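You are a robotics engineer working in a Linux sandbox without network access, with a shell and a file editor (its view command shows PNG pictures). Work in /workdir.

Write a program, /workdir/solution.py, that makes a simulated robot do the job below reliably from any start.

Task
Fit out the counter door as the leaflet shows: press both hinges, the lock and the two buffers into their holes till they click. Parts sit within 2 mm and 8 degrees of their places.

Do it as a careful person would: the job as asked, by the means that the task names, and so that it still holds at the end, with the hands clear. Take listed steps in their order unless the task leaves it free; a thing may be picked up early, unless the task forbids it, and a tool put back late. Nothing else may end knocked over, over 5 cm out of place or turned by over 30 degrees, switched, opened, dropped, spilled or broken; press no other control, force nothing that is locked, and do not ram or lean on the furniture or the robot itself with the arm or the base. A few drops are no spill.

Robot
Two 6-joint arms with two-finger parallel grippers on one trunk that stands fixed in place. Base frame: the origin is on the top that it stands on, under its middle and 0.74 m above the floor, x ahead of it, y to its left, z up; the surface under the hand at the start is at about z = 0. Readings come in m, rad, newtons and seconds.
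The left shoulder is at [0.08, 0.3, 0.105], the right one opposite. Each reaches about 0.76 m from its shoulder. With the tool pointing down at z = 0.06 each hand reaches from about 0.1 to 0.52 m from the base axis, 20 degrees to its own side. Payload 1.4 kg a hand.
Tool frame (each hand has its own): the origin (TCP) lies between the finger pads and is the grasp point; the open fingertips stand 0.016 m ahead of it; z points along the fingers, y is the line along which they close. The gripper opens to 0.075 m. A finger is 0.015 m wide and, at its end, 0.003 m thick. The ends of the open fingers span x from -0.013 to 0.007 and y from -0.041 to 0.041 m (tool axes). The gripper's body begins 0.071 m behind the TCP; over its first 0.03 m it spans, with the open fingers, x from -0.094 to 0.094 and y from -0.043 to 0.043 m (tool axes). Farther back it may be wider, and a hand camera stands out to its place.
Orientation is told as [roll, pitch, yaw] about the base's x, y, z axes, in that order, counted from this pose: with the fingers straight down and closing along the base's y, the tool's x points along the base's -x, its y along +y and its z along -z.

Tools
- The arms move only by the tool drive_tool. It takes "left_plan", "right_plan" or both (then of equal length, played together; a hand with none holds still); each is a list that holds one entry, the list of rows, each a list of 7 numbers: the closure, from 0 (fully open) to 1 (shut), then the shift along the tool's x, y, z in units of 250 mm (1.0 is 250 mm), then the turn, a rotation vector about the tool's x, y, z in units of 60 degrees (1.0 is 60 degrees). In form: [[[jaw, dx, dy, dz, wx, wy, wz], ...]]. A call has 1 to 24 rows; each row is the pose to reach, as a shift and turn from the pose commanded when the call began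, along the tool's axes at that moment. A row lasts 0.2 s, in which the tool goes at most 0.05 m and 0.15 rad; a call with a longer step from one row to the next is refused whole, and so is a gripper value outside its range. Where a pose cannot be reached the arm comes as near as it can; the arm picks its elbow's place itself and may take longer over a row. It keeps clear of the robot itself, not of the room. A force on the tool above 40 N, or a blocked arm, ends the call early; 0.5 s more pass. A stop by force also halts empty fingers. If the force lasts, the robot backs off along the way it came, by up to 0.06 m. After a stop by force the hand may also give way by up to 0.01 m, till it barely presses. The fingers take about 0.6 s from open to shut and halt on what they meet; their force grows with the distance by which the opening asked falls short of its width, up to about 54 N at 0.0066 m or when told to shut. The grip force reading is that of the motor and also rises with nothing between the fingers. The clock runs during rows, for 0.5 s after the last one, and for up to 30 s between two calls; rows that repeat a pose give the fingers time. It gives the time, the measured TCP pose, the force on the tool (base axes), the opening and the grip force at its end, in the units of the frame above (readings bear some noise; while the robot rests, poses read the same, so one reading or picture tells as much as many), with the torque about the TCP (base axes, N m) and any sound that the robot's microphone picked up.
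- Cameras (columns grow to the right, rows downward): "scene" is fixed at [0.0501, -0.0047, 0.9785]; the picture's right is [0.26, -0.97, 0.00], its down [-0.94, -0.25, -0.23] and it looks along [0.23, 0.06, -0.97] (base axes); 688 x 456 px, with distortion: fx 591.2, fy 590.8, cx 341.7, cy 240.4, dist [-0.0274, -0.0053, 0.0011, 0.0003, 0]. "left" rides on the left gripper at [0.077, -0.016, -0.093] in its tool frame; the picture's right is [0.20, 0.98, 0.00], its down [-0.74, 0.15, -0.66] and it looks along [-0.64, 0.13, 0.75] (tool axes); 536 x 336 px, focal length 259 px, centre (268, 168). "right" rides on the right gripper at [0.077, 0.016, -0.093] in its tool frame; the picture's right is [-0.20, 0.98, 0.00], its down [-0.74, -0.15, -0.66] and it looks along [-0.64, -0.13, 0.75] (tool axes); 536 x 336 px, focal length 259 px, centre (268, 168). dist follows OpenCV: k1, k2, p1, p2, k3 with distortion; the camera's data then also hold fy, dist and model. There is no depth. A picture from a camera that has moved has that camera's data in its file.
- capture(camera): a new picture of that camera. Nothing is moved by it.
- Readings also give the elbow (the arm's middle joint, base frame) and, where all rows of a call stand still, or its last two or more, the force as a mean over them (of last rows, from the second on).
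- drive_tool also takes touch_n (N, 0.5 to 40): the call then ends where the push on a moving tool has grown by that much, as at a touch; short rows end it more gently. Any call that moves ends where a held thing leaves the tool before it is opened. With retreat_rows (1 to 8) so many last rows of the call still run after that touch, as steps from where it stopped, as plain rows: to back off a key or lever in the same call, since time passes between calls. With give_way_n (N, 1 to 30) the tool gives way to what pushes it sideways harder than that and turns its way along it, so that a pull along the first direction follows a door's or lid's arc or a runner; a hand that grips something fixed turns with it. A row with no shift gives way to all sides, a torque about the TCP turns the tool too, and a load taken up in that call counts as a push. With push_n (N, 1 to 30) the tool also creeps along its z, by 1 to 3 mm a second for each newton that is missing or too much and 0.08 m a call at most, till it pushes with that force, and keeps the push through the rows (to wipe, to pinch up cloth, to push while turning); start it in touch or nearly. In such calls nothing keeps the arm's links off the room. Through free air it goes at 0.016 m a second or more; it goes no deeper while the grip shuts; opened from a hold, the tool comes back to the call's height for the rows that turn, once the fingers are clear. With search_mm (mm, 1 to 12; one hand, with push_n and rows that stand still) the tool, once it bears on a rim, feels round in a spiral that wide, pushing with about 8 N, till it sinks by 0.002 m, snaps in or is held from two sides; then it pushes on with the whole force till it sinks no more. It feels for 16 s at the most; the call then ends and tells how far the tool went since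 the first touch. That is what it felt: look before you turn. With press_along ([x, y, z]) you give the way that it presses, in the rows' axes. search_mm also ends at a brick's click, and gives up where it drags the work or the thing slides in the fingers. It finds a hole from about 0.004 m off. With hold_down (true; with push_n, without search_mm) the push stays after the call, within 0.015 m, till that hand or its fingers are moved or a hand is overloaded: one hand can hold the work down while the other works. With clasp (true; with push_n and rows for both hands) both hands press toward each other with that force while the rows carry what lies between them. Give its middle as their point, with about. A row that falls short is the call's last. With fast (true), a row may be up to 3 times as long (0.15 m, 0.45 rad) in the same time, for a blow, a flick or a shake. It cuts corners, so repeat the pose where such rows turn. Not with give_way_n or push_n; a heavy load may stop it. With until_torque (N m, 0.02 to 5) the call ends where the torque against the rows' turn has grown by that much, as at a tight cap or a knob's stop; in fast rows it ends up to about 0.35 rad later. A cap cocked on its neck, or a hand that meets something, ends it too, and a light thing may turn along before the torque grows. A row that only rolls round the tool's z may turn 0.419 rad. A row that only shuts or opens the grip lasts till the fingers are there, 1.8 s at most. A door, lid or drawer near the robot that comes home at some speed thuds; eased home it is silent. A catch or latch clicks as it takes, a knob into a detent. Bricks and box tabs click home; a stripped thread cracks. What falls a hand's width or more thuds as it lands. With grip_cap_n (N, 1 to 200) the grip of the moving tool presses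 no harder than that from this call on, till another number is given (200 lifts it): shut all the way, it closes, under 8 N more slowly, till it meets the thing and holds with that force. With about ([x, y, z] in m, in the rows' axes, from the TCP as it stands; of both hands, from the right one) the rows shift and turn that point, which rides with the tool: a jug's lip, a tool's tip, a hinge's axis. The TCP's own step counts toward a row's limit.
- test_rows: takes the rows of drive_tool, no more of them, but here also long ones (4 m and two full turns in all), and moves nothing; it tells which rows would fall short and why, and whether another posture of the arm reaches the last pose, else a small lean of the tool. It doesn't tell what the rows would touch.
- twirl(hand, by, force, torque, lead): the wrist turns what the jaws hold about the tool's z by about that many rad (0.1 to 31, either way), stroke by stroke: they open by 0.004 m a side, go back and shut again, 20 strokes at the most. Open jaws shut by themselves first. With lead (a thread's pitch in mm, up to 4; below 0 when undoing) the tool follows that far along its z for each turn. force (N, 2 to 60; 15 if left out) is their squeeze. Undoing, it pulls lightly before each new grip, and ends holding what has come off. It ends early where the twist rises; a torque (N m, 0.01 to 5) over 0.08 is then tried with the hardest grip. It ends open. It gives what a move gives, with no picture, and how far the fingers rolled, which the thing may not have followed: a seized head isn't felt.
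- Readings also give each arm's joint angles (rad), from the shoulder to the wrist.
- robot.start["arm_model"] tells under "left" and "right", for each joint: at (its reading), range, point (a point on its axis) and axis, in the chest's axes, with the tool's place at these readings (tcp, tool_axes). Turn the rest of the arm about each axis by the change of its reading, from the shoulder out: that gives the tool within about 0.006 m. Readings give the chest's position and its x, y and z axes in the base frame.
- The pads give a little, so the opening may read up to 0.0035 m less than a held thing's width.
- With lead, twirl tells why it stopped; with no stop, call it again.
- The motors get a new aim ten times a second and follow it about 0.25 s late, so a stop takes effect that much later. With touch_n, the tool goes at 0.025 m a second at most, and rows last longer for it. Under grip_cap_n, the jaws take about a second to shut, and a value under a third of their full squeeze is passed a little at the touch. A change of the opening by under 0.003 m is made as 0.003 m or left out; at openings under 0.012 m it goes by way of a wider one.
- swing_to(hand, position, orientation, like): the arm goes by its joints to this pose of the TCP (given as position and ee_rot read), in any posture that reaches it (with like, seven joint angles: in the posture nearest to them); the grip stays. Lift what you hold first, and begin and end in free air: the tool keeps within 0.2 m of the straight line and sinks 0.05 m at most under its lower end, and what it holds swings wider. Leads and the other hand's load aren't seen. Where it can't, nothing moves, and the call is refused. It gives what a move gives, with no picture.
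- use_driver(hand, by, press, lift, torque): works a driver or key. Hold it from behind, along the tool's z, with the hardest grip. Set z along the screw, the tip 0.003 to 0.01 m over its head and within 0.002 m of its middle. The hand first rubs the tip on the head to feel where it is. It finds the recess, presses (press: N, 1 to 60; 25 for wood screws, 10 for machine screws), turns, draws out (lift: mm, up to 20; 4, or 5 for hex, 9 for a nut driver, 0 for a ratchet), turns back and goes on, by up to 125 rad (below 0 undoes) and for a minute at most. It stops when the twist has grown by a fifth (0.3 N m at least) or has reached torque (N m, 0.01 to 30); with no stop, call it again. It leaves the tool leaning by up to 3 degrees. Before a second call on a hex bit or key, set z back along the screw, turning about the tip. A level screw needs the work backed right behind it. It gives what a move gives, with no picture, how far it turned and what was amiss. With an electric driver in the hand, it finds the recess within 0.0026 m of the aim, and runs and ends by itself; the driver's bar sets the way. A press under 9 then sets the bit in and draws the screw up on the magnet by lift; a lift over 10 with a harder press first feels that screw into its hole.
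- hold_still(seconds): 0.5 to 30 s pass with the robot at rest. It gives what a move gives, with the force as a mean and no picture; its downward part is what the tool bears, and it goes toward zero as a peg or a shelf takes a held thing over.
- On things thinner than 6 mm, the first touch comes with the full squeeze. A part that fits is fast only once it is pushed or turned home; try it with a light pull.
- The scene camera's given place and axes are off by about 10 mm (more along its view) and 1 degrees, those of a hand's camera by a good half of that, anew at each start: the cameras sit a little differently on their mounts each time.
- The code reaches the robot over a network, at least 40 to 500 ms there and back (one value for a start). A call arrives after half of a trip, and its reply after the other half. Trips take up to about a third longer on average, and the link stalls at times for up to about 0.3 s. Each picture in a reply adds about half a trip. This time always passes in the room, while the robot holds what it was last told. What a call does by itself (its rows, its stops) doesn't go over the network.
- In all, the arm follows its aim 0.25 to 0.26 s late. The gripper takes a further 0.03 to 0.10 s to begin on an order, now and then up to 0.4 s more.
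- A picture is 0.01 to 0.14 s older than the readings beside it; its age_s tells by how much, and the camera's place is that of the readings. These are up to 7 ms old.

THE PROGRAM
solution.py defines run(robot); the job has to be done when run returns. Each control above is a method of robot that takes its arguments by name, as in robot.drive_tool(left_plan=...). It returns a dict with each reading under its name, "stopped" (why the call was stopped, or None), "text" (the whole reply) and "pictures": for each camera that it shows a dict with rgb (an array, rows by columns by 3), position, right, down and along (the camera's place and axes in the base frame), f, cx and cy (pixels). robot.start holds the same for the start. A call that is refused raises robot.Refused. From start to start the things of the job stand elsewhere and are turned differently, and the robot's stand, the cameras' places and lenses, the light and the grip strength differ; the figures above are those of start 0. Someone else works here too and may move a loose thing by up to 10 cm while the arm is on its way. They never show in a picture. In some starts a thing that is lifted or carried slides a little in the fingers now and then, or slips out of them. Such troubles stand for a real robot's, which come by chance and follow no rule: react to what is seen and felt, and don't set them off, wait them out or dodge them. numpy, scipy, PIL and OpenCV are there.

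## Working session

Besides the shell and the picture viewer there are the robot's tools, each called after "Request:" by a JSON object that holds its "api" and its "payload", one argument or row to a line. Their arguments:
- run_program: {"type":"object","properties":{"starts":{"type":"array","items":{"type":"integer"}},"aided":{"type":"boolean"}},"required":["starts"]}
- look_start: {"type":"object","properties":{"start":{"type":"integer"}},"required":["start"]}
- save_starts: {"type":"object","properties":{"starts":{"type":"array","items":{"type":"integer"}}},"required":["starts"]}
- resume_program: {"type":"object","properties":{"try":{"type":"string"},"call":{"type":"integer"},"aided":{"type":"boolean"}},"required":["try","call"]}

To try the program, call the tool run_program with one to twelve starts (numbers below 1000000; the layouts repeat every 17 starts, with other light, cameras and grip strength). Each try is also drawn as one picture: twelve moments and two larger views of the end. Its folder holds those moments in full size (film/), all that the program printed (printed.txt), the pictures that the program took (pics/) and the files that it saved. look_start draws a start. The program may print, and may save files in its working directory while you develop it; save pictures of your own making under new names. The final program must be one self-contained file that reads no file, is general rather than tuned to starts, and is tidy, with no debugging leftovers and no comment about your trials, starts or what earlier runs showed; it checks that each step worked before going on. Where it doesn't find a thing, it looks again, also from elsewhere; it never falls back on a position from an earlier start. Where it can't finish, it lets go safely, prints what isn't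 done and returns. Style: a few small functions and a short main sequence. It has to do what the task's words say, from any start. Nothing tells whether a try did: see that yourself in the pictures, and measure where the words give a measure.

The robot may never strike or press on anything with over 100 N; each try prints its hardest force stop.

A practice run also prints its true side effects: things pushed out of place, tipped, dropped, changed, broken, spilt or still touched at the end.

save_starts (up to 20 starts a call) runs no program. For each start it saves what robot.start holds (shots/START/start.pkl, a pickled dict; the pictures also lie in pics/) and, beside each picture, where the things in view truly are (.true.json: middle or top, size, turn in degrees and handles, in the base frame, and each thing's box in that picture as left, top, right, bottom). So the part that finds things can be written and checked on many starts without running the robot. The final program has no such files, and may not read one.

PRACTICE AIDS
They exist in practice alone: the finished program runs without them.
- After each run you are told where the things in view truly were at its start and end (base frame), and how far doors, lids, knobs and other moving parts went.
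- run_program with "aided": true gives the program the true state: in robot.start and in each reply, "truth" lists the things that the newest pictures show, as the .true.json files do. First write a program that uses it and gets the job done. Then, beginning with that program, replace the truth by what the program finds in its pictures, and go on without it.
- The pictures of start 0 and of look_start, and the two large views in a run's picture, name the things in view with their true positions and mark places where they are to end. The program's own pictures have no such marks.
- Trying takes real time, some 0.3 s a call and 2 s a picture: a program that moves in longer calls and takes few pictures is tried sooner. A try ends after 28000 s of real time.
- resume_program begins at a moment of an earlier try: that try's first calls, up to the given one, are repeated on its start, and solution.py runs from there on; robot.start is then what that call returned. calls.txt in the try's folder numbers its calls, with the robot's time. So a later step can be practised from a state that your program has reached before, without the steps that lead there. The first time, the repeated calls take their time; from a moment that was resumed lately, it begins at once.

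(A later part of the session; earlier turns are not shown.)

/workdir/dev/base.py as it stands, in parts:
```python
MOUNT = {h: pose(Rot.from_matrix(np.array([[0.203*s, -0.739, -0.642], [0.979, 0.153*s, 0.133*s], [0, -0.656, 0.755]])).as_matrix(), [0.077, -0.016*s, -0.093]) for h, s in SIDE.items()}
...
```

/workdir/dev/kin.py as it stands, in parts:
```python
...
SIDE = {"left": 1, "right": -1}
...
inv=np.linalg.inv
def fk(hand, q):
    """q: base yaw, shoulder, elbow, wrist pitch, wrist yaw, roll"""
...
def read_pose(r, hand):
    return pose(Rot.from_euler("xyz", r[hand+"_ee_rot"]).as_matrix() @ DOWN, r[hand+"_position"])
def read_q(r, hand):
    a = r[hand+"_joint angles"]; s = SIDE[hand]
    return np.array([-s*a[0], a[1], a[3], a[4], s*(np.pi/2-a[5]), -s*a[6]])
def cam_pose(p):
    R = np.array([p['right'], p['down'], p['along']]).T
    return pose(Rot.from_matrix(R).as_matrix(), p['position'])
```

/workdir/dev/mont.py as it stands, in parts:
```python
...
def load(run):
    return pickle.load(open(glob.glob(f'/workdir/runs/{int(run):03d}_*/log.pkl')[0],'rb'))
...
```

```bash
cd /workdir; cat src/10_geometry.py src/20_shapes.py src/30_vision.py
```

```text
"""Fit out the counter door: press in both hinges, then the lock, then the two buffers.

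The arms calibrate themselves on the door and the parts boards, find each part by fitting its
shape to the pictures, and plan a grip that suits both the part's rest and its hole.
"""
from collections import namedtuple
from itertools import permutations, product

import cv2
import numpy as np
from numpy.linalg import inv, norm
from scipy.optimize import least_squares
from scipy.spatial import ConvexHull
from scipy.spatial.transform import Rotation

MM, DEG = 0.001, np.pi / 180
X, Y, Z = np.eye(3)


# ---------------------------------------------------------------- poses and solids

def pose(turn=None, at=(0.0, 0.0, 0.0)):
    """A 4x4 pose, or a stack of them, from rotation matrices and places."""
    turn, at = np.eye(3) if turn is None else turn, np.asarray(at, float)
    out = np.zeros(np.broadcast_shapes(turn.shape[:-2], at.shape[:-1]) + (4, 4))
    out[..., :3, :3], out[..., :3, 3], out[..., 3, 3] = turn, at, 1
    return out


def about(axis, angle):
    """Rotation matrices about a unit axis."""
    k, a = np.cross(np.eye(3), axis), np.asarray(angle, float)[..., None, None]
    return np.eye(3) + np.sin(a) * k + (1 - np.cos(a)) * (k @ k)


def twist(x):
    """The pose given by a rotation vector followed by a shift."""
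    return pose(Rotation.from_rotvec(x[:3]).as_matrix(), x[3:])


def untwist(T):
    return np.r_[Rotation.from_matrix(T[:3, :3]).as_rotvec(), T[:3, 3]]


def carry(T, points):
    """Points, given in the frame T (or a stack of frames), in the frame outside it."""
    return points @ np.swapaxes(T[..., :3, :3], -1, -2) + T[..., None, :3, 3]


def unit(v):
    return v / np.maximum(norm(v, axis=-1, keepdims=True), 1e-12)


def lattice(*axes):
    return np.stack(np.meshgrid(*axes, indexing="ij"), -1).reshape(-1, len(axes)).astype(float)


def span(reach, step):
    return np.arange(-round(reach / step), round(reach / step) + 1) * step


def hull(points):
    """A convex solid as rows (normal, offset), which are negative inside it."""
    return np.unique(ConvexHull(points).equations.round(7), axis=0)


def box(low, high):
    return np.c_[np.r_[np.eye(3), -np.eye(3)], np.r_[-np.array(high, float), low]]


def placed(T, solids, grow=0.0):
    back = inv(T)
    return [solid @ back - [0, 0, 0, grow] for solid in solids]


def beam(start, end, radius):
    along = unit(end - start)
    side = unit(np.cross(along, Z + 0.01 * X))
    frame = pose(np.c_[side, np.cross(along, side), along], start)
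    return placed(frame, [box([0, 0, 0], [0, 0, norm(end - start)])], radius)[0]


def stacked(solids):
    return np.concatenate(solids).astype("f4"), np.cumsum([0] + [len(s) for s in solids[:-1]])


def distance(solids, points):
    """How far, at least, each point lies outside all the solids."""
    planes, firsts = stacked(solids)
    flat, out = points.reshape(-1, 3).astype("f4"), []
    for chunk in np.array_split(flat, len(flat) // 8000 + 1):
        heights = planes[:, :3] @ chunk.T + planes[:, 3:]
        out.append(np.min([h.max(0) for h in np.split(heights, firsts[1:])], 0))
    return np.concatenate(out).reshape(points.shape[:-1])


def crosses(solids, starts, ends):
    """Which of the segments pass through a solid."""
    if not solids or not len(starts):
        return np.zeros(len(starts), bool)
    planes, firsts = stacked(solids)
    a = starts.astype("f4") @ planes[:, :3].T + planes[:, 3]
    slope = (ends - starts).astype("f4") @ planes[:, :3].T + np.float32(1e-12)
    t = -a / slope
    enter = np.maximum.reduceat(np.where(slope < 0, t, 0), firsts, axis=1)
    leave = np.minimum.reduceat(np.where(slope < 0, 1, t), firsts, axis=1)
    return (np.maximum(enter, 0) < np.minimum(leave, 1)).any(1)


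# ---------------------------------------------------------------- shapes (drawn in mm)

def circle(r, x=0.0, y=0.0, n=24):
    angles = (np.arange(n) + 0.5) * 2 * np.pi / n
    return np.c_[x + r * np.cos(angles), y + r * np.sin(angles)]


def oblong(x0, x1, y0, y1, r=0.0):
    """A rectangle's outline, its corners rounded by r."""
    corners = np.array([[x1 - r, y1 - r], [x0 + r, y1 - r], [x0 + r, y0 + r], [x1 - r, y0 + r]])
    return np.repeat(corners, 6, 0) + circle(r) if r else corners


def level(outline, z):
    return np.c_[outline, np.full(len(outline), z)] * MM


def prism(outline, z0, z1, top=None):
    return level(outline, z0), level(outline if top is None else top, z1)


def stations(loop, pitch):
    """Evenly spaced points round a loop, with the direction and the number of the side of each."""
    sides = np.roll(loop, -1, 0) - loop
    ends = np.cumsum(norm(sides, axis=1))
    count = max(8, round(ends[-1] / pitch))
    run = (np.arange(count) + 0.5) * ends[-1] / count
    side = np.searchsorted(ends, run)
    way = unit(sides[side])
    return loop[side] + sides[side] - (ends[side] - run)[:, None] * way, way, side


class Shape:
    """Convex pieces and flat marks on them, with samples of the edges that a camera sees.

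    A tone says whether the thing or the mark is lighter (1) or darker (-1) than what is round it.
    """

    def __init__(self, pieces, marks=(), tone=0, pitch=2.5, edges=True):
        self.solids = [hull(np.vstack(piece)) for piece in pieces]
        self.cores = placed(np.eye(4), self.solids, -0.25 * MM)
        self.corners = np.vstack([np.vstack(piece) for piece in pieces])
        self.centre = (self.corners.min(0) + self.corners.max(0)) / 2
        self.tone, self.rows = tone, []
        for low, high in pieces if edges else ():
            self.add_piece(low, high, pitch * MM)
        for loop, mark_tone in marks:
            at, way, _ = stations(loop, min(pitch * MM, np.ptp(loop, axis=0).max() / 6))
            up = unit(np.cross(loop, np.roll(loop, -1, 0)).sum(0))
            self.add(at + 0.05 * MM * up, way, up, up, np.cross(way, up), mark_tone, False)
        rows = np.vstack(self.rows)
        rows = rows[distance(self.solids, rows[:, :3] + 0.2 * MM * unit(rows[:, 6:9] + rows[:, 9:12])) > 0]
        self.at, self.way, self.face_a, self.face_b, self.out = np.split(rows[:, :15], 5, 1)
        self.tones, self.outline_only = rows[:, 15], rows[:, 16] > 0

    def add(self, at, way, face_a, face_b, out, tone, outline_only):
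        columns = [np.broadcast_to(v, at.shape) for v in (at, way, face_a, face_b, out)]
        self.rows.append(np.hstack(columns + [np.tile([tone, outline_only], (len(at), 1))]))

    def add_piece(self, low, high, pitch):
        faces = unit(np.cross(np.roll(low, -1, 0) - low, high - low))
        for loop, lid in ((low, -Z), (high, Z)):
            at, way, side = stations(loop, pitch)
            self.add(at, way, lid, faces[side], lid + faces[side], self.tone, self.tone != 0)
        for a, b, face, before in zip(low, high, faces, np.roll(faces, 1, 0)):
            count = int(norm(b - a) / pitch + 0.3)
            at = a + (b - a) * (np.arange(count)[:, None] + 0.5) / max(count, 1)
            self.add(at, unit(b - a), face, before, face + before, self.tone, self.tone != 0 or len(low) > 8)

    def visible(self, eye):
        """The numbers of the edge samples that show from a point in the shape's own frame."""
        sight = eye - self.at
        a, b = (sight * self.face_a).sum(1) > 0, (sight * self.face_b).sum(1) > 0
        shown = np.flatnonzero(np.where(self.outline_only, a ^ b, a | b))
        at = self.at[shown]
        if self.tone:
            beyond = at + 0.5 * MM * unit(self.out[shown])
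            return shown[~crosses(self.solids, 2 * beyond - eye, eye)]
        return shown[~crosses(self.cores, at, eye)]


def slab(outline, thickness, holes=()):
    marks = [(level(outline, 0), 1)] + [(level(circle(r, x, y), 0), -1) for x, y, r in holes]
    (x0, y0), (x1, y1) = outline.min(0), outline.max(0)
    return Shape([prism(oblong(x0, x1, y0, y1), -thickness, 0)], marks, pitch=5, edges=False)


def finger_pieces(side, profile):
    """A finger from rows (z, rear x, front x, inner y, outer y), as it stands when shut."""
    loops = [level(oblong(x0, x1, *sorted((side * y0, side * y1))), z) for z, x0, x1, y0, y1 in profile]
    return list(zip(loops, loops[1:]))


SLAB_TOP = 18 * MM
CUPS, LOCK_HOLE, BUFFER_HOLES = [(-95, 78), (95, 78)], (0, -74), [(-138, -82), (138, -82)]
DOOR = slab(oblong(-160, 160, -100, 100), 18,
            [(x, y, 17.6) for x, y in CUPS] + [(x + s, y - 9.5, 4.1) for x, y in CUPS for s in (-22.5, 22.5)]
            + [(*LOCK_HOLE, 9.6), (-13.5, -60.5, 2.7), (13.5, -60.5, 2.7)] + [(x, y, 3.1) for x, y in BUFFER_HOLES])
BOARD = slab(oblong(-62.5, 62.5, -90, 90, 6), 18)
LEAFLET = slab(oblong(-210, 210, 0, 306), 3)
LEAFLET_LEAN = pose(about(X, 60 * DEG))

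# A part's origin is the point that comes to lie in the middle of its hole's mouth; z is up.
HINGE = Shape(
    [prism(oblong(-31, 31, -18.5, -0.5, 9), 0, 1.5), prism(circle(18.5), 0, 1.5), prism(circle(17.3), -12, 0),
     prism(circle(3.9, -22.5, -9.5, 12), -10, 0), prism(circle(3.9, 22.5, -9.5, 12), -10, 0),
     prism(oblong(-8, 8, 2, 16.5), 1.5, 68)],
    [(level(oblong(-10.5, 10.5, -12.5, 12.5), 1.5), -1)]
    + [(level(circle(1.5, x, -9.5), 1.5), -1) for x in (-22.5, 22.5)]
    + [(level(circle(1.5, 0, z), -2) @ about(X, -90 * DEG), -1) for z in (32, 50)])
LOCK = Shape(
    [prism(oblong(-19.7, 19.7, -19.7, 19.7), 0, 13), prism(oblong(-8.5, 8.5, -24, -19.7), 4, 10),
     prism(circle(9), -16, 0), prism(circle(2.4, -13.5, 13.5, 12), -14, 0), prism(circle(2.4, 13.5, 13.5, 12), -14, 0)],
    [(level(circle(2.7, x, 13.5), 13), 0) for x in (-13.5, 13.5)], pitch=2)
BUFFER = Shape([prism(circle(8), 0, 9), prism(circle(8), 9, 11, circle(6)), prism(circle(2.8, n=12), -9, 0)],
               tone=-1, pitch=1.3)

FINGER = [(-71, -94, 7, 3, 27), (-55, -94, 7, 2, 25), (-45, -65, 7, 1.5, 20), (-30, -44, 7, 1, 13.5),
          (-15, -29, 7, 0, 7), (0, -15, 7, 0, 4.3), (15.5, -4, 7, 0, 2)]
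FINGERS = {side: Shape(finger_pieces(side, FINGER), tone=-1, pitch=1.5) for side in (-1, 1)}


# ---------------------------------------------------------------- fitting shapes to pictures

Edges = namedtuple("Edges", "at pixel normal tone")
Matches = namedtuple("Matches", "at pixel normal weight")
BINS = 16


class View:
    """A picture, the pose of its camera, and the solids that stood in the way of it."""

    def __init__(self, picture, camera, blockers):
        self.rgb, self.camera, self.blockers, self.maps = picture["rgb"], camera, blockers, {}
        self.focal = np.array([picture["f"], picture.get("fy", picture["f"])])
        self.middle = np.array([picture["cx"], picture["cy"]]) - 0.5
        if "dist" in picture:
            lens = np.c_[np.r_[np.diag(self.focal), [[0, 0]]], np.r_[self.middle, 1]]
            self.rgb = cv2.undistort(self.rgb, lens, np.array(picture["dist"], float))
        self.size = np.array(self.rgb.shape[1::-1])

    @property
    def eye(self):
        return self.camera[:3, 3]

    def project(self, points, camera=None):
        camera = self.camera if camera is None else camera
        local = (points - camera[:3, 3]) @ camera[:3, :3]
        return local[..., :2] / np.maximum(local[..., 2:], 1e-3) * self.focal + self.middle

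    def inside(self, pixels, border=0):
        return ((pixels >= border) & (pixels <= self.size - 1 - border)).all(-1)

    def sees(self, points, blockers=(), border=4):
        return self.inside(self.project(points), border) & ~crosses(self.blockers + list(blockers), points, self.eye)

    def edges(self, shape, T, blockers=()):
        """The shape's visible edge samples, as they would lie in the picture."""
        shown = shape.visible(carry(inv(T), self.eye)[0])
        shown = shown[self.sees(carry(T, shape.at[shown]), blockers)]
        at = shape.at[shown]
        pixel, ahead, outside = (self.project(carry(T, at + 1e-4 * v))
                                 for v in (0, shape.way[shown], shape.out[shown]))
        normal = unit(ahead - pixel)[:, ::-1] * [1, -1]
        normal *= np.where(((outside - pixel) * normal).sum(1) < 0, -1, 1)[:, None]
        return Edges(at, pixel, normal, shape.tones[shown])

    def edge_maps(self, spread):
        """Per direction, how much each pixel is like an edge: first those that get darker, then any."""
        if spread not in self.maps:
            image = cv2.GaussianBlur(self.rgb.astype("f4"), (0, 0), 0.8)
            scale = 8 * (cv2.GaussianBlur(image.mean(2), (0, 0), 1.5)[..., None] + 25)
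            gx, gy = cv2.Sobel(image, -1, 1, 0) / scale, cv2.Sobel(image, -1, 0, 1) / scale
            xx, xy, yy, dx, dy = ((g).mean(2) for g in (gx * gx, gx * gy, gy * gy, gx, gy))
            darker, lighter, either = [], [], []
            for c, s in zip(*(f(np.arange(BINS // 2, dtype="f4") * 2 * np.pi / BINS) for f in (np.cos, np.sin))):
                power = np.maximum(c * c * xx + 2 * c * s * xy + s * s * yy, 0)
                like = (255 * power / (power + 0.04 ** 2) * (power / (xx + yy + 1e-9)) ** 3).astype("u1")
                falls = c * dx + s * dy < 0
                darker.append(like * falls), lighter.append(like * ~falls), either.append(like)
            disc = cv2.getStructuringElement(cv2.MORPH_ELLIPSE, (2 * spread + 1,) * 2)
            self.maps[spread] = np.array([cv2.dilate(m, disc) for m in darker + lighter + either])
        return self.maps[spread]

    def likeness(self, edges, shifts, spread):
        """The summed edge likeness of the samples, for each of some shifts in pixels."""
        turn = np.arctan2(edges.normal[:, 1], edges.normal[:, 0]) + np.pi * (edges.tone < 0)
        way = np.rint(turn * BINS / (2 * np.pi)).astype(int) % BINS
        layer = np.where(edges.tone == 0, BINS + way % (BINS // 2), way)
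        (width, height), maps = self.size, self.edge_maps(spread)
        index = layer * width * height + np.rint(edges.pixel).astype(int) @ [1, width]
        moved = index + (np.rint(shifts).astype(int) @ [1, width])[:, None]
        return maps.take(moved, mode="clip").sum(1) / 255

    def match(self, edges, reach):
        """For each edge sample, the likeliest edge of the picture along its normal."""
        steps = span(reach + 1, 0.5)
        grid = (edges.pixel[:, None] + edges.normal[:, None] * steps[:, None]).astype("f4")
        along = edges.normal[:, None, ::-1].astype("f4") * np.float32([0.7, -0.7])
        image = self.rgb.astype("f4")
        line = sum(cv2.remap(image, grid + k * along, None, cv2.INTER_CUBIC, borderMode=cv2.BORDER_REPLICATE)
                   for k in (-1, 0, 1)) / 3
        change, tone = line[:, 2:] - line[:, :-2], edges.tone[:, None]
        slope = np.where(tone == 0, norm(change, axis=2) / 3 ** 0.5, -tone * change.mean(2))
        before, here, after = slope[:, :-2], slope[:, 1:-1], slope[:, 2:]
        contrast = np.maximum(here, 0) / (line[:, 2:-2].mean(2) + 25)
        strength = contrast ** 2 / (contrast ** 2 + 0.08 ** 2) * (here >= before) * (here > after)
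        pick = np.arange(len(grid)), (strength * np.exp(-(steps[2:-2] / reach) ** 2)).argmax(1)
        peak = np.clip(0.25 * (after - before) / np.maximum(2 * here - before - after, 1e-6), -0.25, 0.25)
        offset = steps[2:-2][pick[1]] + peak[pick]
        return Matches(edges.at, edges.pixel + edges.normal * offset[:, None], edges.normal, strength[pick])

    def misses(self, matches, T, camera=None):
        return ((self.project(carry(T, matches.at), camera) - matches.pixel) * matches.normal).sum(1)


def agreement(views, shape, T, blockers=()):
    """How well, from 0 to 1, the pictures show the shape at this pose, and on how many samples."""
    total = count = 0
    for view in views:
        edges = view.edges(shape, T, blockers)
        total, count = total + view.likeness(edges, np.zeros((1, 2)), 1)[0], count + len(edges.at)
    return total / (count + 12), count


def sweep(views, shape, poses, shifts, blockers=(), spread=1, keep=4):
    """Try each pose at each shift and give the few that match the pictures best."""
    found = []
    for T in poses:
        total, count, centre = np.zeros(len(shifts)), 12, carry(T, shape.centre)
        for view in views:
            edges = view.edges(shape, T, blockers)
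            total += view.likeness(edges, view.project(centre + shifts) - view.project(centre), spread)
            count += len(edges.at)
        found.append((total.max() / count, pose(at=shifts[total.argmax()]) @ T))
    return [T for _, T in sorted(found, key=lambda f: -f[0])[:keep]]


def refine(views, shape, T, doubt, blockers=(), frame=None, reaches=(3, 2, 1.5, 1.5), expected=None):
    """Pull a pose onto the pictures' edges; doubt is its spread (turn, shift) in a frame's axes."""
    frame = pose(at=carry(T, shape.centre)[0]) if frame is None else frame
    expected = T if expected is None else expected
    for reach in reaches:
        seen = [(view, view.edges(shape, T, blockers)) for view in views]
        seen = [(view, view.match(edges, reach)) for view, edges in seen if len(edges.at)]
        for _ in range(3):
            rows, misses = [np.diag(1 / doubt)], [untwist(inv(frame) @ T @ inv(expected) @ frame) / doubt]
            for view, matches in seen:
                miss, points = view.misses(matches, T), carry(T, matches.at)
                slope = np.stack([view.misses(matches, pose(at=1e-5 * axis) @ T) - miss
                                  for axis in frame[:3, :3].T], 1) / 1e-5
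                weight = np.sqrt(matches.weight / (1 + (3 * miss / reach) ** 2) ** 2) / reach
                rows.append(np.c_[np.cross(carry(inv(frame), points), slope), slope] * weight[:, None])
                misses.append(miss * weight)
            step = np.linalg.lstsq(np.vstack(rows), -np.concatenate(misses), rcond=None)[0]
            T = frame @ twist(step) @ inv(frame) @ T
    return T


def spread_of(turn, shift):
    return np.r_[np.broadcast_to(turn, 3) * DEG, np.broadcast_to(shift, 3) * MM]
```

```bash
cd /workdir; cat dev/kin.py dev/base.py dev/e4.py dev/lib.py dev/t1.py dev/cal0.py
```

```text
import numpy as np, cv2, pickle
from scipy.spatial.transform import Rotation as Rot

DOWN = np.diag([-1.0, 1.0, -1.0])
SIDE = {"left": 1, "right": -1}
UPPER, FORE, BEND, WRIST = 0.264, 0.2522, 0.2402, 0.074
WRIST_IN_TOOL = np.array([-0.044, 0.0, -0.166])
LOW = np.array([-2.5, -1.53, 0.035, -1.535, -1.535, -2.059])
HIGH = np.array([2.5, 2.05, 3.05, 1.535, 1.535, 2.059])

def pose(R=None, p=None):
    T = np.eye(4)
    if R is not None: T[:3, :3] = R
    if p is not None: T[:3, 3] = p
    return T
def rot(v): return Rot.from_rotvec(v).as_matrix()
def rotvec(R): return Rot.from_matrix(R).as_rotvec()
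def rx(a): return rot([a,0,0])
def ry(a): return rot([0,a,0])
def rz(a): return rot([0,0,a])
inv=np.linalg.inv
def fk(hand, q):
    """q: base yaw, shoulder, elbow, wrist pitch, wrist yaw, roll"""
    B = rz(q[0]); o = np.array([0.06, 0.3*SIDE[hand], 0.105])
    d = lambda a: B @ np.array([np.sin(a), 0, np.cos(a)])
    s = o + B @ [0.02, 0, 0]
    e = s + UPPER * d(q[1])
    w = e + FORE * d(q[1] + q[2] - BEND)
    W = w + WRIST * d(q[1] + q[2] + q[3])
    R = B @ ry(q[1] + q[2] + q[3]) @ rx(q[4]) @ rz(q[5])
    return pose(R, W - R @ WRIST_IN_TOOL)
def ik(hand, T):
    R = T[:3, :3]; W = T[:3, 3] + R @ WRIST_IN_TOOL - [0.06, 0.3*SIDE[hand], 0.105]
    q0 = np.arctan2(W[1], W[0]); L = rz(-q0) @ R
    pitch = np.arctan2(L[0, 2], L[2, 2]) % (2*np.pi)
    q4 = -np.arcsin(np.clip(L[1, 2], -1, 1)); q5 = np.arctan2(L[1, 0], L[1, 1])
    r = np.hypot(W[0], W[1]) - 0.02 - WRIST*np.sin(pitch); z = W[2] - WRIST*np.cos(pitch)
    c = (r*r + z*z - UPPER**2 - FORE**2) / (2*UPPER*FORE)
    if abs(c) > 1: return None
    b = np.arccos(c)
    q1 = np.arctan2(r, z) - np.arctan2(FORE*np.sin(b), UPPER + FORE*np.cos(b))
    q2 = b + BEND
    return np.array([q0, q1, q2, pitch - q1 - q2, q4, q5])
def margin(q):
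    return -1 if q is None else min((q-LOW).min(), (HIGH-q).min())
def read_pose(r, hand):
    return pose(Rot.from_euler("xyz", r[hand+"_ee_rot"]).as_matrix() @ DOWN, r[hand+"_position"])
def read_q(r, hand):
    a = r[hand+"_joint angles"]; s = SIDE[hand]
    return np.array([-s*a[0], a[1], a[3], a[4], s*(np.pi/2-a[5]), -s*a[6]])
def cam_pose(p):
    R = np.array([p['right'], p['down'], p['along']]).T
    return pose(Rot.from_matrix(R).as_matrix(), p['position'])

MOUNT = {h: pose(Rot.from_matrix(np.array([[0.203*s, -0.739, -0.642], [0.979, 0.153*s, 0.133*s], [0, -0.656, 0.755]])).as_matrix(), [0.077, -0.016*s, -0.093]) for h, s in SIDE.items()}
LOG=[]
def save():
    pickle.dump(LOG,open('log.pkl','wb'))
class Arm:
    def __init__(s, robot, hand):
        s.robot, s.hand, s.jaw = robot, hand, 0.0
        s.take(robot.start)
        s.jaw = 0.0 if s.r[hand+'_width']>0.07 else 1.0
    def take(s, r):
        if s.hand+'_position' in r:
            s.r = r; s.T = read_pose(r, s.hand); s.q = ik(s.hand, s.T)
        return r
    def rows(s, Ts, **kw):
        rows=[]
        for T in Ts:
            D = inv(s.T) @ T
            rows.append([float(s.jaw), *(D[:3,3]/0.25).tolist(), *(rotvec(D[:3,:3])/(np.pi/3)).tolist()])
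        return s.take(s.robot.drive_tool(**{s.hand+'_plan':[rows]}, **kw))
    def goq(s, q):
        for _ in range(6):
            n=1
            while True:
                Ts=[fk(s.hand, s.q+(q-s.q)*k/n) for k in range(n+1)]
                if all(np.linalg.norm((inv(a)@b)[:3,3])<0.04 and np.linalg.norm(rotvec((inv(a)@b)[:3,:3]))<0.13 for a,b in zip(Ts,Ts[1:])): break
                n+=1
            Ts=Ts[1:]
            r=s.rows(Ts[:20]+([Ts[-1]]*2 if n<=20 else []))
            if r['stopped']: print('STOP',r['stopped'])
            if n<=20: return r
    def line(s, T, step=0.02, settle=2, **kw):
        D=inv(s.T)@T; w=rotvec(D[:3,:3])
        n=int(max(np.linalg.norm(D[:3,3])/step, np.linalg.norm(w)/0.12))+1
        n=min(n,24-settle)
        Ts=[s.T@pose(rot(w*k/n),D[:3,3]*k/n) for k in range(1,n+1)]
        return s.rows(Ts+[Ts[-1]]*settle, **kw)
    def grip(s, width, **kw):
        s.jaw=float(np.clip(1-width/0.075,0,1))
        return s.rows([s.T]*3, **kw)
    def snap(s, tag='', cam=None):
        r=s.robot.capture(camera=cam or s.hand)
        p=r['pictures'][cam or s.hand]
        LOG.append(dict(tag=tag,hand=s.hand,pic=p,T=s.T.copy(),q=s.q.copy(),truth=r.get('truth'),width=s.r[s.hand+'_width'],force=s.r[s.hand+'_ft_force']))
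        return p
HULL=np.array([[x,y,0.016] for x in(-0.013,0.007) for y in(-.041,.041)]+[[x,y,z] for x in(-0.09,0.02) for y in(-.09,.09) for z in(-0.071,-0.1)]+[[0.09,y,-0.08] for y in(-.03,.03)])
def view(hand,target,dist,elev,az,zmin=0.1,aim=0.2,near=None):
    a=np.array([np.cos(az)*np.cos(elev),np.sin(az)*np.cos(elev),-np.sin(elev)])
    best=(-9,None)
    u=np.array([-np.sin(az),np.cos(az),0]); B=np.array([u,np.cross(a,u),a]).T
    for roll in np.radians(np.arange(0,360,5)):
        C=pose(B@rz(roll)@rx(-aim),np.array(target)-dist*a)
        T=C@inv(MOUNT[hand]); q=ik(hand,T); m=margin(q)
        if m<0.06: continue
        P=HULL@T[:3,:3].T+T[:3,3]
        if P[:,2].min()<zmin: continue
        if ((P[:,0]>0.45+0.4*P[:,2])&(P[:,2]<0.3)&(abs(P[:,1])<0.3)).any(): continue
        if np.hypot(P[:,0],P[:,1]).min()<0.12: continue
        sc=min(m,0.25)-(0.1*np.abs(q-near).max() if near is not None else 0)
        if sc>best[0]: best=(sc,q)
    return best[1]
BAND=np.radians([0.55,1.4,0.95,0.9,0.85,1.0])
class J:
    def __init__(s,robot,h,T):
        s.robot,s.h=robot,h
        s.r=robot.swing_to(hand=h,position=T[:3,3].tolist(),orientation=Rot.from_matrix(T[:3,:3]@DOWN).as_euler('xyz').tolist()); s.qc=ik(h,T); s.rd()
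    def rd(s): s.T=read_pose(s.r,s.h); s.q=ik(s.h,s.T)
    def play(s,qs):
        I=inv(fk(s.h,s.qc)); rows=[]
        for q in qs:
            D=I@fk(s.h,q); rows.append([0,*(D[:3,3]/.25).tolist(),*(rotvec(D[:3,:3])/(np.pi/3)).tolist()])
        s.r=s.robot.drive_tool(**{s.h+'_plan':[rows]}); s.qc=qs[-1].copy(); s.rd()
        if s.r['stopped']: print(s.r['stopped'])
def run(robot):
    rng=np.random.default_rng(0)
    h='right'; T0=pose(rz(0.3)@DOWN,[0.30,-0.06,0.07])
    A=J(robot,h,pose(rz(0.3)@DOWN,[0.30,-0.06,0.11])); q0=ik(h,T0); A.play([q0]*2)
    S=np.array([1,1,-1,1,-1,1])
    def err(T): return np.round(1000*(A.T-T)[:3,3],1)
    for name,amp,n,hold in (('d1',1.3,16,1),('d2',1.8,20,1),('d3',1.3,10,2),('ff',0,0,0)):
        bias=np.zeros(6); E=[]
        for k in range(7):
            T=pose(p=rng.uniform(-.006,.006,3))@T0; q=ik(h,T); es=[]
            for it in range(2 if amp else 3):
                if amp:
                    qs=[q+bias+S*BAND*(-1)**i*amp*(1-0.7*i/n) for i in range(n) for _ in range(hold)]+[q+bias]*2
                    A.play(qs); bias+=0.7*(q-A.q)
                else:
                    d=q-A.q; lag=A.qc-A.q; move=abs(d)>np.radians(0.08)
                    lag=np.where(np.sign(d)*lag>0.6*BAND,lag,np.sign(d)*0.7*BAND)
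                    A.play([np.where(move,q+lag,A.q+0.3*(A.qc-A.q))]*3)
                es.append(np.linalg.norm(err(T)))
            E.append(es)
            if k<3: print(name,err(T),np.round(np.degrees(A.q-q),2),np.round(np.degrees(A.qc-A.q),2))
        print(name,np.round(np.array(E).T,1))
    for h in ("right","left"):
        A=Arm(robot,h); A.take(robot.hold_still(seconds=0.5))
        A.goq(A.q+[0,-0.3,-0.1,0,0,0])
        n=0
        while n<14:
            q=rng.uniform([-1.1,-0.3,1.2,0.8,-0.9,-2],[-0.2,0.6,2.2,1.5,0.9,2])*[SIDE[h],1,1,1,1,1]
            C=fk(h,q)@MOUNT[h]; X=inv(C)@[0.247,0.026,0.018,1]; 
            if not(abs(X[0]/X[2])<0.35 and -0.4<X[1]/X[2]<0 and 0.15<X[2]<0.35): continue
            ok=True
            for k in range(1,16):
                T=fk(h,A.q+(q-A.q)*k/15); P=HULL@T[:3,:3].T+T[:3,3]
                if P[:,2].min()<0.05 or ((P[:,2]<0.11)&(abs(P[:,1])>0.19)).any() or P[:,0].max()>0.46 or np.hypot(P[:,0],P[:,1]).min()<0.11: ok=False
            if not ok: continue
            A.goq(q); A.snap('cal'); n+=1
        A.goq(np.array([A.q[0],-0.2,1.6,1.2,0,0])); A.goq(np.array([0.2*SIDE[h],-0.2,1.6,1.2,0,0]))
        if h=='left': pass
    save()
import glob,pickle,json,time,sys
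for _f in sorted(glob.glob('/workdir/src/[0-9]*.py')):
    exec(compile(open(_f).read(),_f,'exec'))
from mont import load,montage
np.set_printoptions(precision=2,suppress=True,linewidth=200)
def draw(view,items,scale=3,centre=None,half=70,gamma=0.7):
    im=(255*(view.rgb[:,:,::-1]/255.)**gamma).astype('u1')
    o=np.zeros(2)
    if centre is not None:
        c=view.project(np.array(centre,float).reshape(1,3))[0].round().astype(int); o=c-half
        im=cv2.warpAffine(im,np.array([[1,0,-o[0]],[0,1,-o[1]]],float),(2*half,2*half))
    im=cv2.resize(im,None,fx=scale,fy=scale,interpolation=cv2.INTER_CUBIC)
    for k,(shape,T,bl) in enumerate(items):
        for p in view.edges(shape,T,bl).pixel:
            cv2.circle(im,tuple((((p-o+.5)*scale-.5)*16).astype(int)),12,[(0,255,0),(0,0,255),(255,0,0),(255,0,255),(255,255,0)][k%5],-1,16,4)
    return im
def text(im,s): cv2.putText(im,s,(3,14),0,.5,(0,0,0),3); cv2.putText(im,s,(3,14),0,.5,(0,255,255),1); return im
import cal0
from lib import *
def mk(l):
    T=cal0.true_tool(l['hand'],l['T']); bl=[s for side in(-1,1) for s in placed(T@pose(at=[0,side*l['width']/2,0]),FINGERS[side].solids,1*MM)]
    v=View(l['pic'],cal0.true_cam(l),bl); v.tool=T; v.width=l['width']; return v
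if __name__=='__main__':
    print([len(s.at) for s in (DOOR,BOARD,HINGE,LOCK,BUFFER,FINGERS[1])])
    L6=load(6); L7=load(7); ims=[]
    H=pose(about(Z,np.pi),[0.36,-0.255,0.018]); B=pose(about(Z,-np.pi/2),[0.32,-0.255,0.018])
    for l in [L6[i] for i in (0,1,2,4,5,6)]+[L7[0],L7[1]]:
        v=mk(l); t=time.time(); bl=placed(B,BOARD.solids)
        T=sweep([v],HINGE,[H],lattice(span(.012,.001),span(.012,.001),[0]),bl)[0]; t1=time.time()
        T=refine([v],HINGE,T,spread_of(3,5),bl); a=agreement([v],HINGE,T,bl); print(a,untwist(inv(H)@T)*[57,57,57,1e3,1e3,1e3],t1-t,time.time()-t1)
        ims.append(draw(v,[(HINGE,T,bl)],3,carry(T,HINGE.centre),75))
    montage(ims,4,'../v/m.png')
from kin import *
from mont import *
def tw(x): return pose(rot(x[:3]),x[3:])
P0={'left':([-0.46,-0.26,-0.24,-0.61,-1.21,0.32],[0.13,-0.09,0],[-6.95,0.83,2.46],[-0.09,-0.98,-7.64],[0.61,-0.45,-0.07]),
'right':([-0.08,0.25,-0.11,1.15,1.7,-1.69],[0.4,-0.22,-0.11],[-3.44,3.94,-3.42],[0.47,5.18,-6.45],[-0.21,-0.67,0.01])}
def true_tool(h,T):
    q,mr,mt,bt,br=map(np.array,P0[h]); return tw(np.r_[np.radians(br),bt/1000])@fk(h,ik(h,T)+np.radians(q))
def mount(l):
    q,mr,mt,bt,br=map(np.array,P0[l['hand']]); return tw(np.r_[np.radians(mr),mt/1000])@inv(l['T'])@cam_pose(l['pic'])
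def true_cam(l): return true_tool(l['hand'],l['T'])@mount(l)
def proj(p,X): return X[...,:2]/X[...,2:]*p['f']+[p['cx']-0.5,p['cy']-0.5]
def ap(T,X): return X@T[:3,:3].T+T[:3,3]
def rect(p,M,o,a,b,ra,rb,res=0.25,gamma=0.55,grid=10):
    xs=np.arange(*ra,res); ys=np.arange(*rb,res); A,B=np.meshgrid(xs,ys)
    X=(np.array(o)+A[...,None]*np.array(a)+B[...,None]*np.array(b))/1000
    u=proj(p,ap(M,X)).astype('f4'); im=cv2.remap((255*(p['rgb'][:,:,::-1]/255.)**gamma).astype('u1'),u[...,0],u[...,1],cv2.INTER_CUBIC)
    ov=im.copy()
    for v in range(int(np.ceil(ra[0]/grid)*grid),ra[1],grid):
        x=int((v-ra[0])/res); cv2.line(ov,(x,0),(x,len(ys)),(0,0,255) if v==0 else (0,255,255)); cv2.putText(im,str(v),(x-8,10),0,.33,(255,0,0))
    for v in range(int(np.ceil(rb[0]/grid)*grid),rb[1],grid):
        y=int((v-rb[0])/res); cv2.line(ov,(0,y),(len(xs),y),(0,0,255) if v==0 else (0,255,255)); cv2.putText(im,str(v),(0,y),0,.33,(255,0,0))
    return cv2.addWeighted(im,.75,ov,.25,0)
```

View /workdir/start0/pics/000_scene.png

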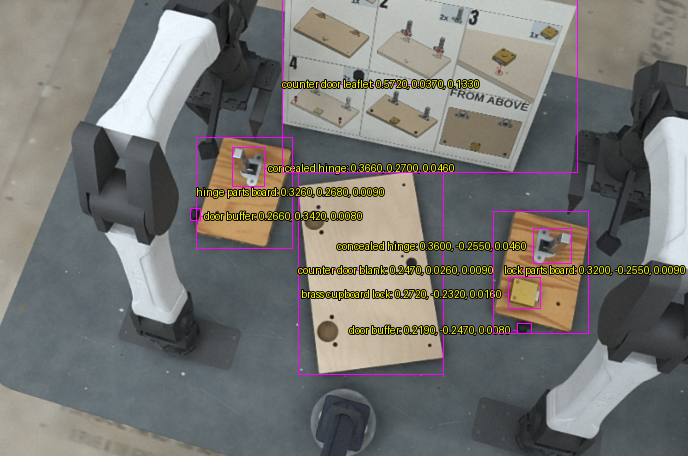

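```bash
cd /workdir; cat dev/mont.py dev/cal2.py; python -c "
import json
for s in (0,):
    print(open(f'shots/{s}/pics/000_scene.true.json').read()[:3000])
"; ls runs/007_start0 runs/007_start0/film; cat runs/007_start0/calls.txt | head -20
```

```text
import sys,pickle,numpy as np,cv2,glob
def load(run):
    return pickle.load(open(glob.glob(f'/workdir/runs/{int(run):03d}_*/log.pkl')[0],'rb'))
def montage(ims,cols,out,scale=1):
    ims=[cv2.resize(i,None,fx=scale,fy=scale,interpolation=cv2.INTER_CUBIC if scale>1 else cv2.INTER_AREA) for i in ims]
    h=max(i.shape[0] for i in ims); w=max(i.shape[1] for i in ims)
    ims=[cv2.copyMakeBorder(i,0,h-i.shape[0],0,w-i.shape[1],0) for i in ims]
    while len(ims)%cols: ims.append(ims[0]*0)
    cv2.imwrite(out,np.vstack([np.hstack(ims[k:k+cols]) for k in range(0,len(ims),cols)]))
if __name__=='__main__':
    L=load(sys.argv[1]); idx=eval(sys.argv[2]) if len(sys.argv)>2 else range(len(L))
    ims=[]
    for i in idx:
        if i>=len(L): break
        im=L[i]['pic']['rgb'][:,:,::-1].copy(); cv2.putText(im,f"{i} {L[i]['tag']}",(5,15),0,0.5,(0,0,255),1); ims.append(im)
    montage(ims,int(sys.argv[3]) if len(sys.argv)>3 else 3,'/workdir/v/m.png',float(sys.argv[4]) if len(sys.argv)>4 else 1)
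from kin import *
from scipy.optimize import least_squares
np.set_printoptions(precision=2,suppress=True,linewidth=200)
out=pickle.load(open('cal.pkl','rb'))
def tw(x): return pose(rot(x[:3]),x[3:])
for run,L in out.items():
  for h in SIDE:
    S=[l for l in L if l['hand']==h]
    for model in ('joints+mount','+base','const'):
        def pred(x,l):
            M=inv(l['T'])@l['C']
            if model=='const':
                T=l['T'].copy(); T[:3,:3]=rot(x[:3])@T[:3,:3]; T[:3,3]+=x[12:15]
            else:
                T=fk(h,l['q']+x[:6])
                if model=='+base': T=tw(np.r_[x[15:18],x[12:15]])@T
            return T@tw(x[6:12])@M
        def f(x):
            r=[]
            for l in S:
                E=inv(l['Ct'])@pred(x,l); c=np.array([0,0,0.22])
                r+=list((E[:3,:3]@c+E[:3,3]-c)/0.0005)+list(rotvec(E[:3,:3])/0.003)
            return np.r_[r,x[:6]/0.05,x[6:9]/0.01,x[9:12]/0.005,x[12:15]/0.02,x[15:18]/0.02]
        r=least_squares(f,np.zeros(18)); x=r.x; e=r.fun[:-18].reshape(-1,6)
        print(run[-8:],h,model,'rms mm',e[:,:3].std(0)*.5,'deg',np.degrees(e[:,3:].std(0)*.003),'q',np.degrees(x[:6]),'mount',np.degrees(x[6:9]),x[9:12]*1000,'base',x[12:15]*1000,np.degrees(x[15:]))
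{"time_s": 0.0, "things": [{"name": "counter door blank", "centre": [0.247, 0.026, 0.009], "size": [0.32, 0.2, 0.018], "yaw": 22.0, "tilt": 0, "foot_top_z": [0.0, 0.018], "box": [298, 172, 443, 374]}, {"name": "concealed hinge", "centre": [0.366, 0.27, 0.046], "size": [0.062, 0.037, 0.08], "yaw": 2.0, "tilt": 1, "foot_top_z": [0.006, 0.086], "box": [232, 147, 264, 186]}, {"name": "concealed hinge", "centre": [0.36, -0.255, 0.046], "size": [0.062, 0.037, 0.08], "yaw": -180.0, "tilt": 1, "foot_top_z": [0.006, 0.086], "box": [533, 228, 571, 263]}, {"name": "brass cupboard lock", "centre": [0.272, -0.232, 0.016], "size": [0.04, 0.044, 0.03], "yaw": 0.0, "tilt": 0, "foot_top_z": [0.002, 0.031], "box": [508, 277, 540, 308]}, {"name": "door buffer", "centre": [0.266, 0.342, 0.008], "size": [0.016, 0.016, 0.02], "yaw": -149.0, "tilt": 90, "foot_top_z": [0.0, 0.016], "box": [190, 208, 200, 220]}, {"name": "door buffer", "centre": [0.219, -0.247, 0.008], "size": [0.016, 0.016, 0.02], "yaw": 112.0, "tilt": 90, "foot_top_z": [0.0, 0.016], "box": [517, 323, 531, 333]}, {"name": "hinge parts board", "centre": [0.326, 0.268, 0.009], "size": [0.125, 0.18, 0.018], "yaw": -88.0, "tilt": 0, "foot_top_z": [0.0, 0.018], "box": [196, 137, 292, 248]}, {"name": "lock parts board", "centre": [0.32, -0.255, 0.009], "size": [0.125, 0.18, 0.018], "yaw": -90.0, "tilt": 0, "foot_top_z": [0.0, 0.018], "box": [493, 211, 588, 333]}, {"name": "counter door leaflet", "centre": [0.572, 0.037, 0.133], "size": [0.42, 0.193, 0.265], "yaw": -88.0, "tilt": 0, "foot_top_z": [0.0, 0.265], "box": [282, -3, 577, 172]}]}
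runs/007_start0:
calls.txt
film
film.png
log.pkl
pics
printed.txt
solution.py

runs/007_start0/film:
00_0s.png
01_12s.png
02_26s.png
03_40s.png
04_53s.png
05_66s.png
06_72s.png
07_86s.png
08_97s.png
09_110s.png
10_128s.png
11_139s.png
1 2.0 s drive_tool
2 3.5 s drive_tool
3 4.7 s drive_tool
4 6.3 s drive_tool
5 7.6 s drive_tool
6 9.0 s drive_tool
7 10.3 s drive_tool
8 11.5 s drive_tool
9 11.7 s capture
10 13.2 s drive_tool
11 13.4 s capture
12 15.9 s drive_tool
13 16.0 s capture
14 18.3 s drive_tool
15 21.2 s drive_tool
16 25.6 s drive_tool
17 25.8 s capture
18 29.1 s drive_tool
19 29.2 s capture
20 32.2 s drive_tool
```

View /workdir/runs/007_start0/film.png

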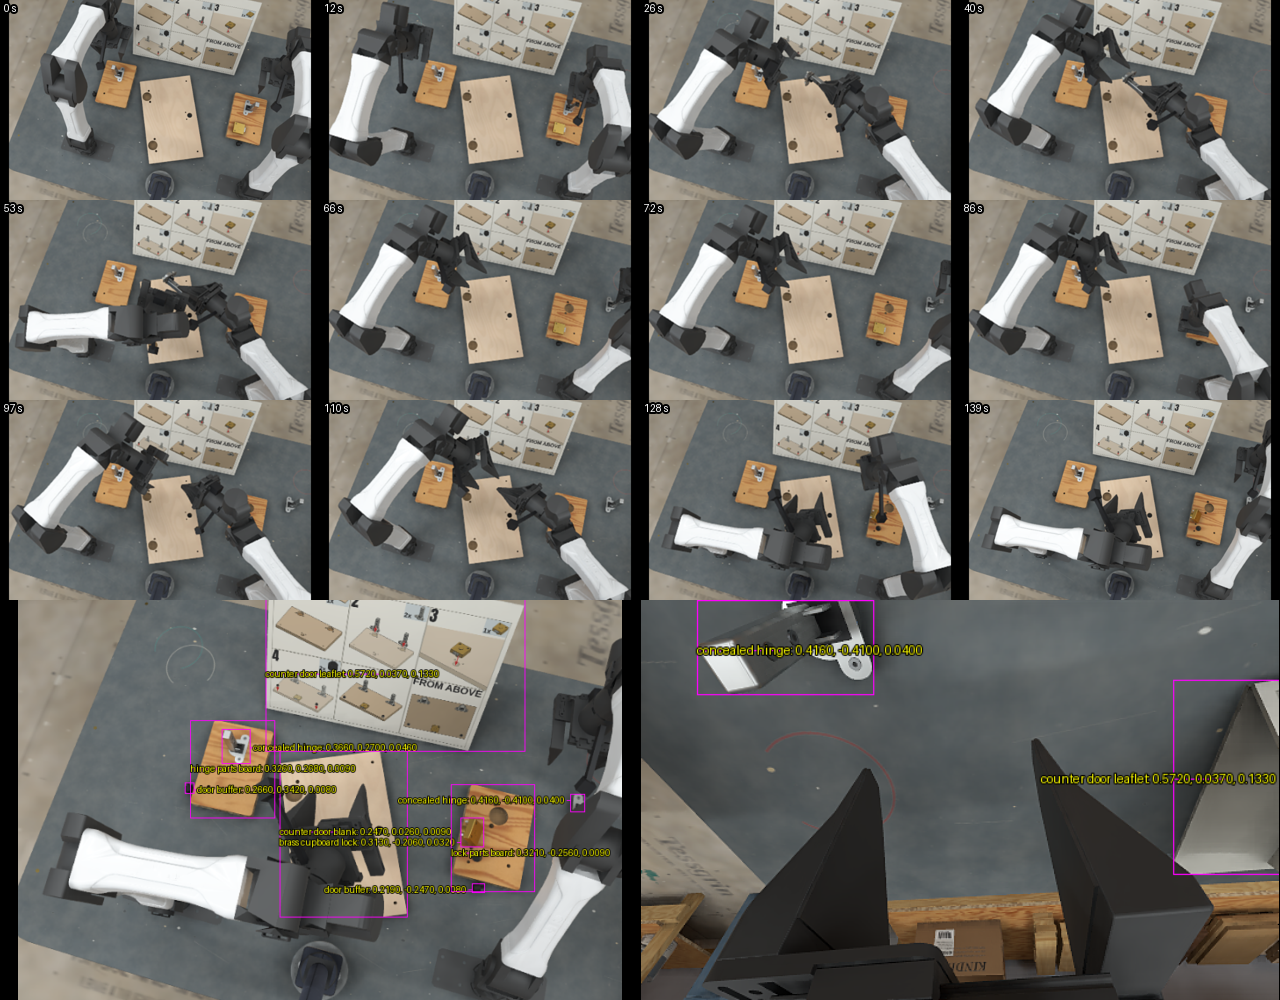

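```bash
cd /workdir/dev; python mont.py 7 "[0,1,2,3,6,11,12,13,14]" 3 1
```

```text
(no output)
```

View /workdir/v/m.png

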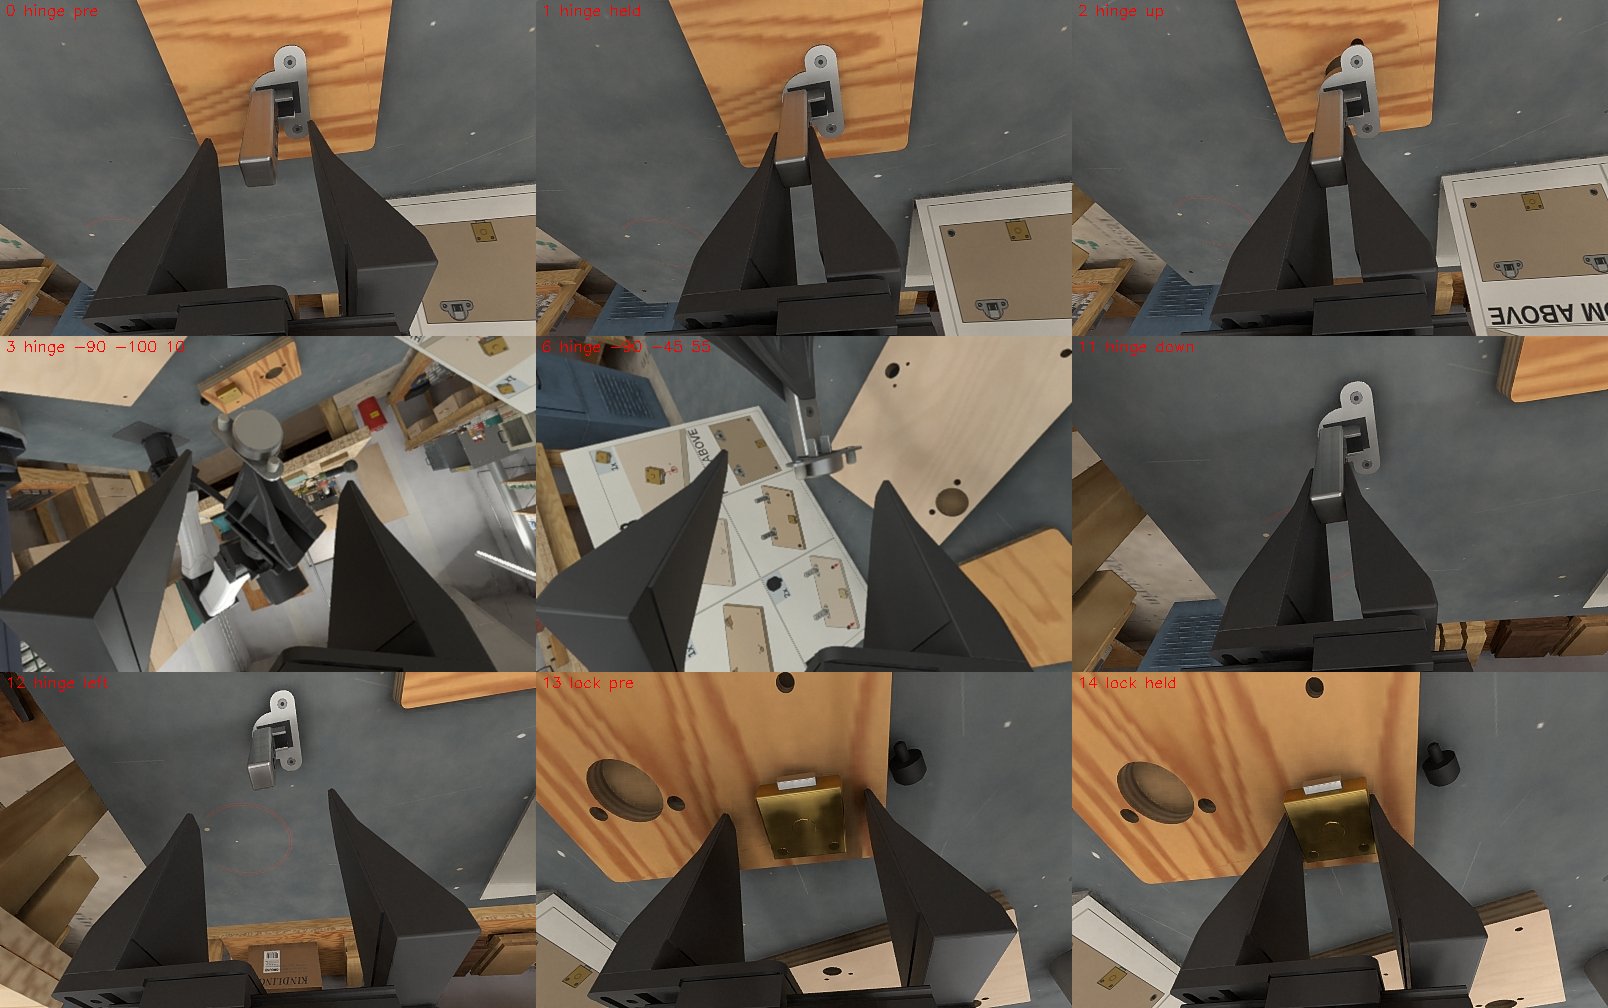

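```bash
cd /workdir/dev; df -h /workdir | tail -1; cat ../runs/008_start0/calls.txt | head -5; ls ../runs/008_start0/pics | head -5; python - <<'E'
from kin import *
import glob
w=0
for s in range(34):
    r=pickle.load(open(f'../shots/{s}/start.pkl','rb'))
    e=[np.abs(fk(h,read_q(r,h))-read_pose(r,h))[:3].max(0) for h in SIDE]
    M=[inv(MOUNT[h])@inv(read_pose(r,h))@cam_pose(r['pictures'][h]) for h in SIDE]
    if s%3==0: print(s,np.round(np.array(e)[:,3]*1000,1),np.round(r['left_position'],3),np.round(r['right_position'],3),[np.round(m[:3,3]*1000,1) for m in M],[round(r['pictures'][h]['f'],1) for h in SIDE], np.round(r['pictures']['scene']['position'],2))
print(r.keys()); print(r['text'][:1500]); print({k:v for k,v in r['pictures']['left'].items() if k!='rgb'})
E
```

```text
/dev/vda        252G  1.6G   80G   2% /
1 1.3 s swing_to
2 2.3 s drive_tool
3 6.6 s drive_tool
4 10.8 s drive_tool
5 15.1 s drive_tool
000_left.json
000_left.png
000_right.json
000_right.png
000_scene.jsonTraceback (most recent call last):
  File "<stdin>", line 7, in <module>
NameError: name 'MOUNT' is not defined
```

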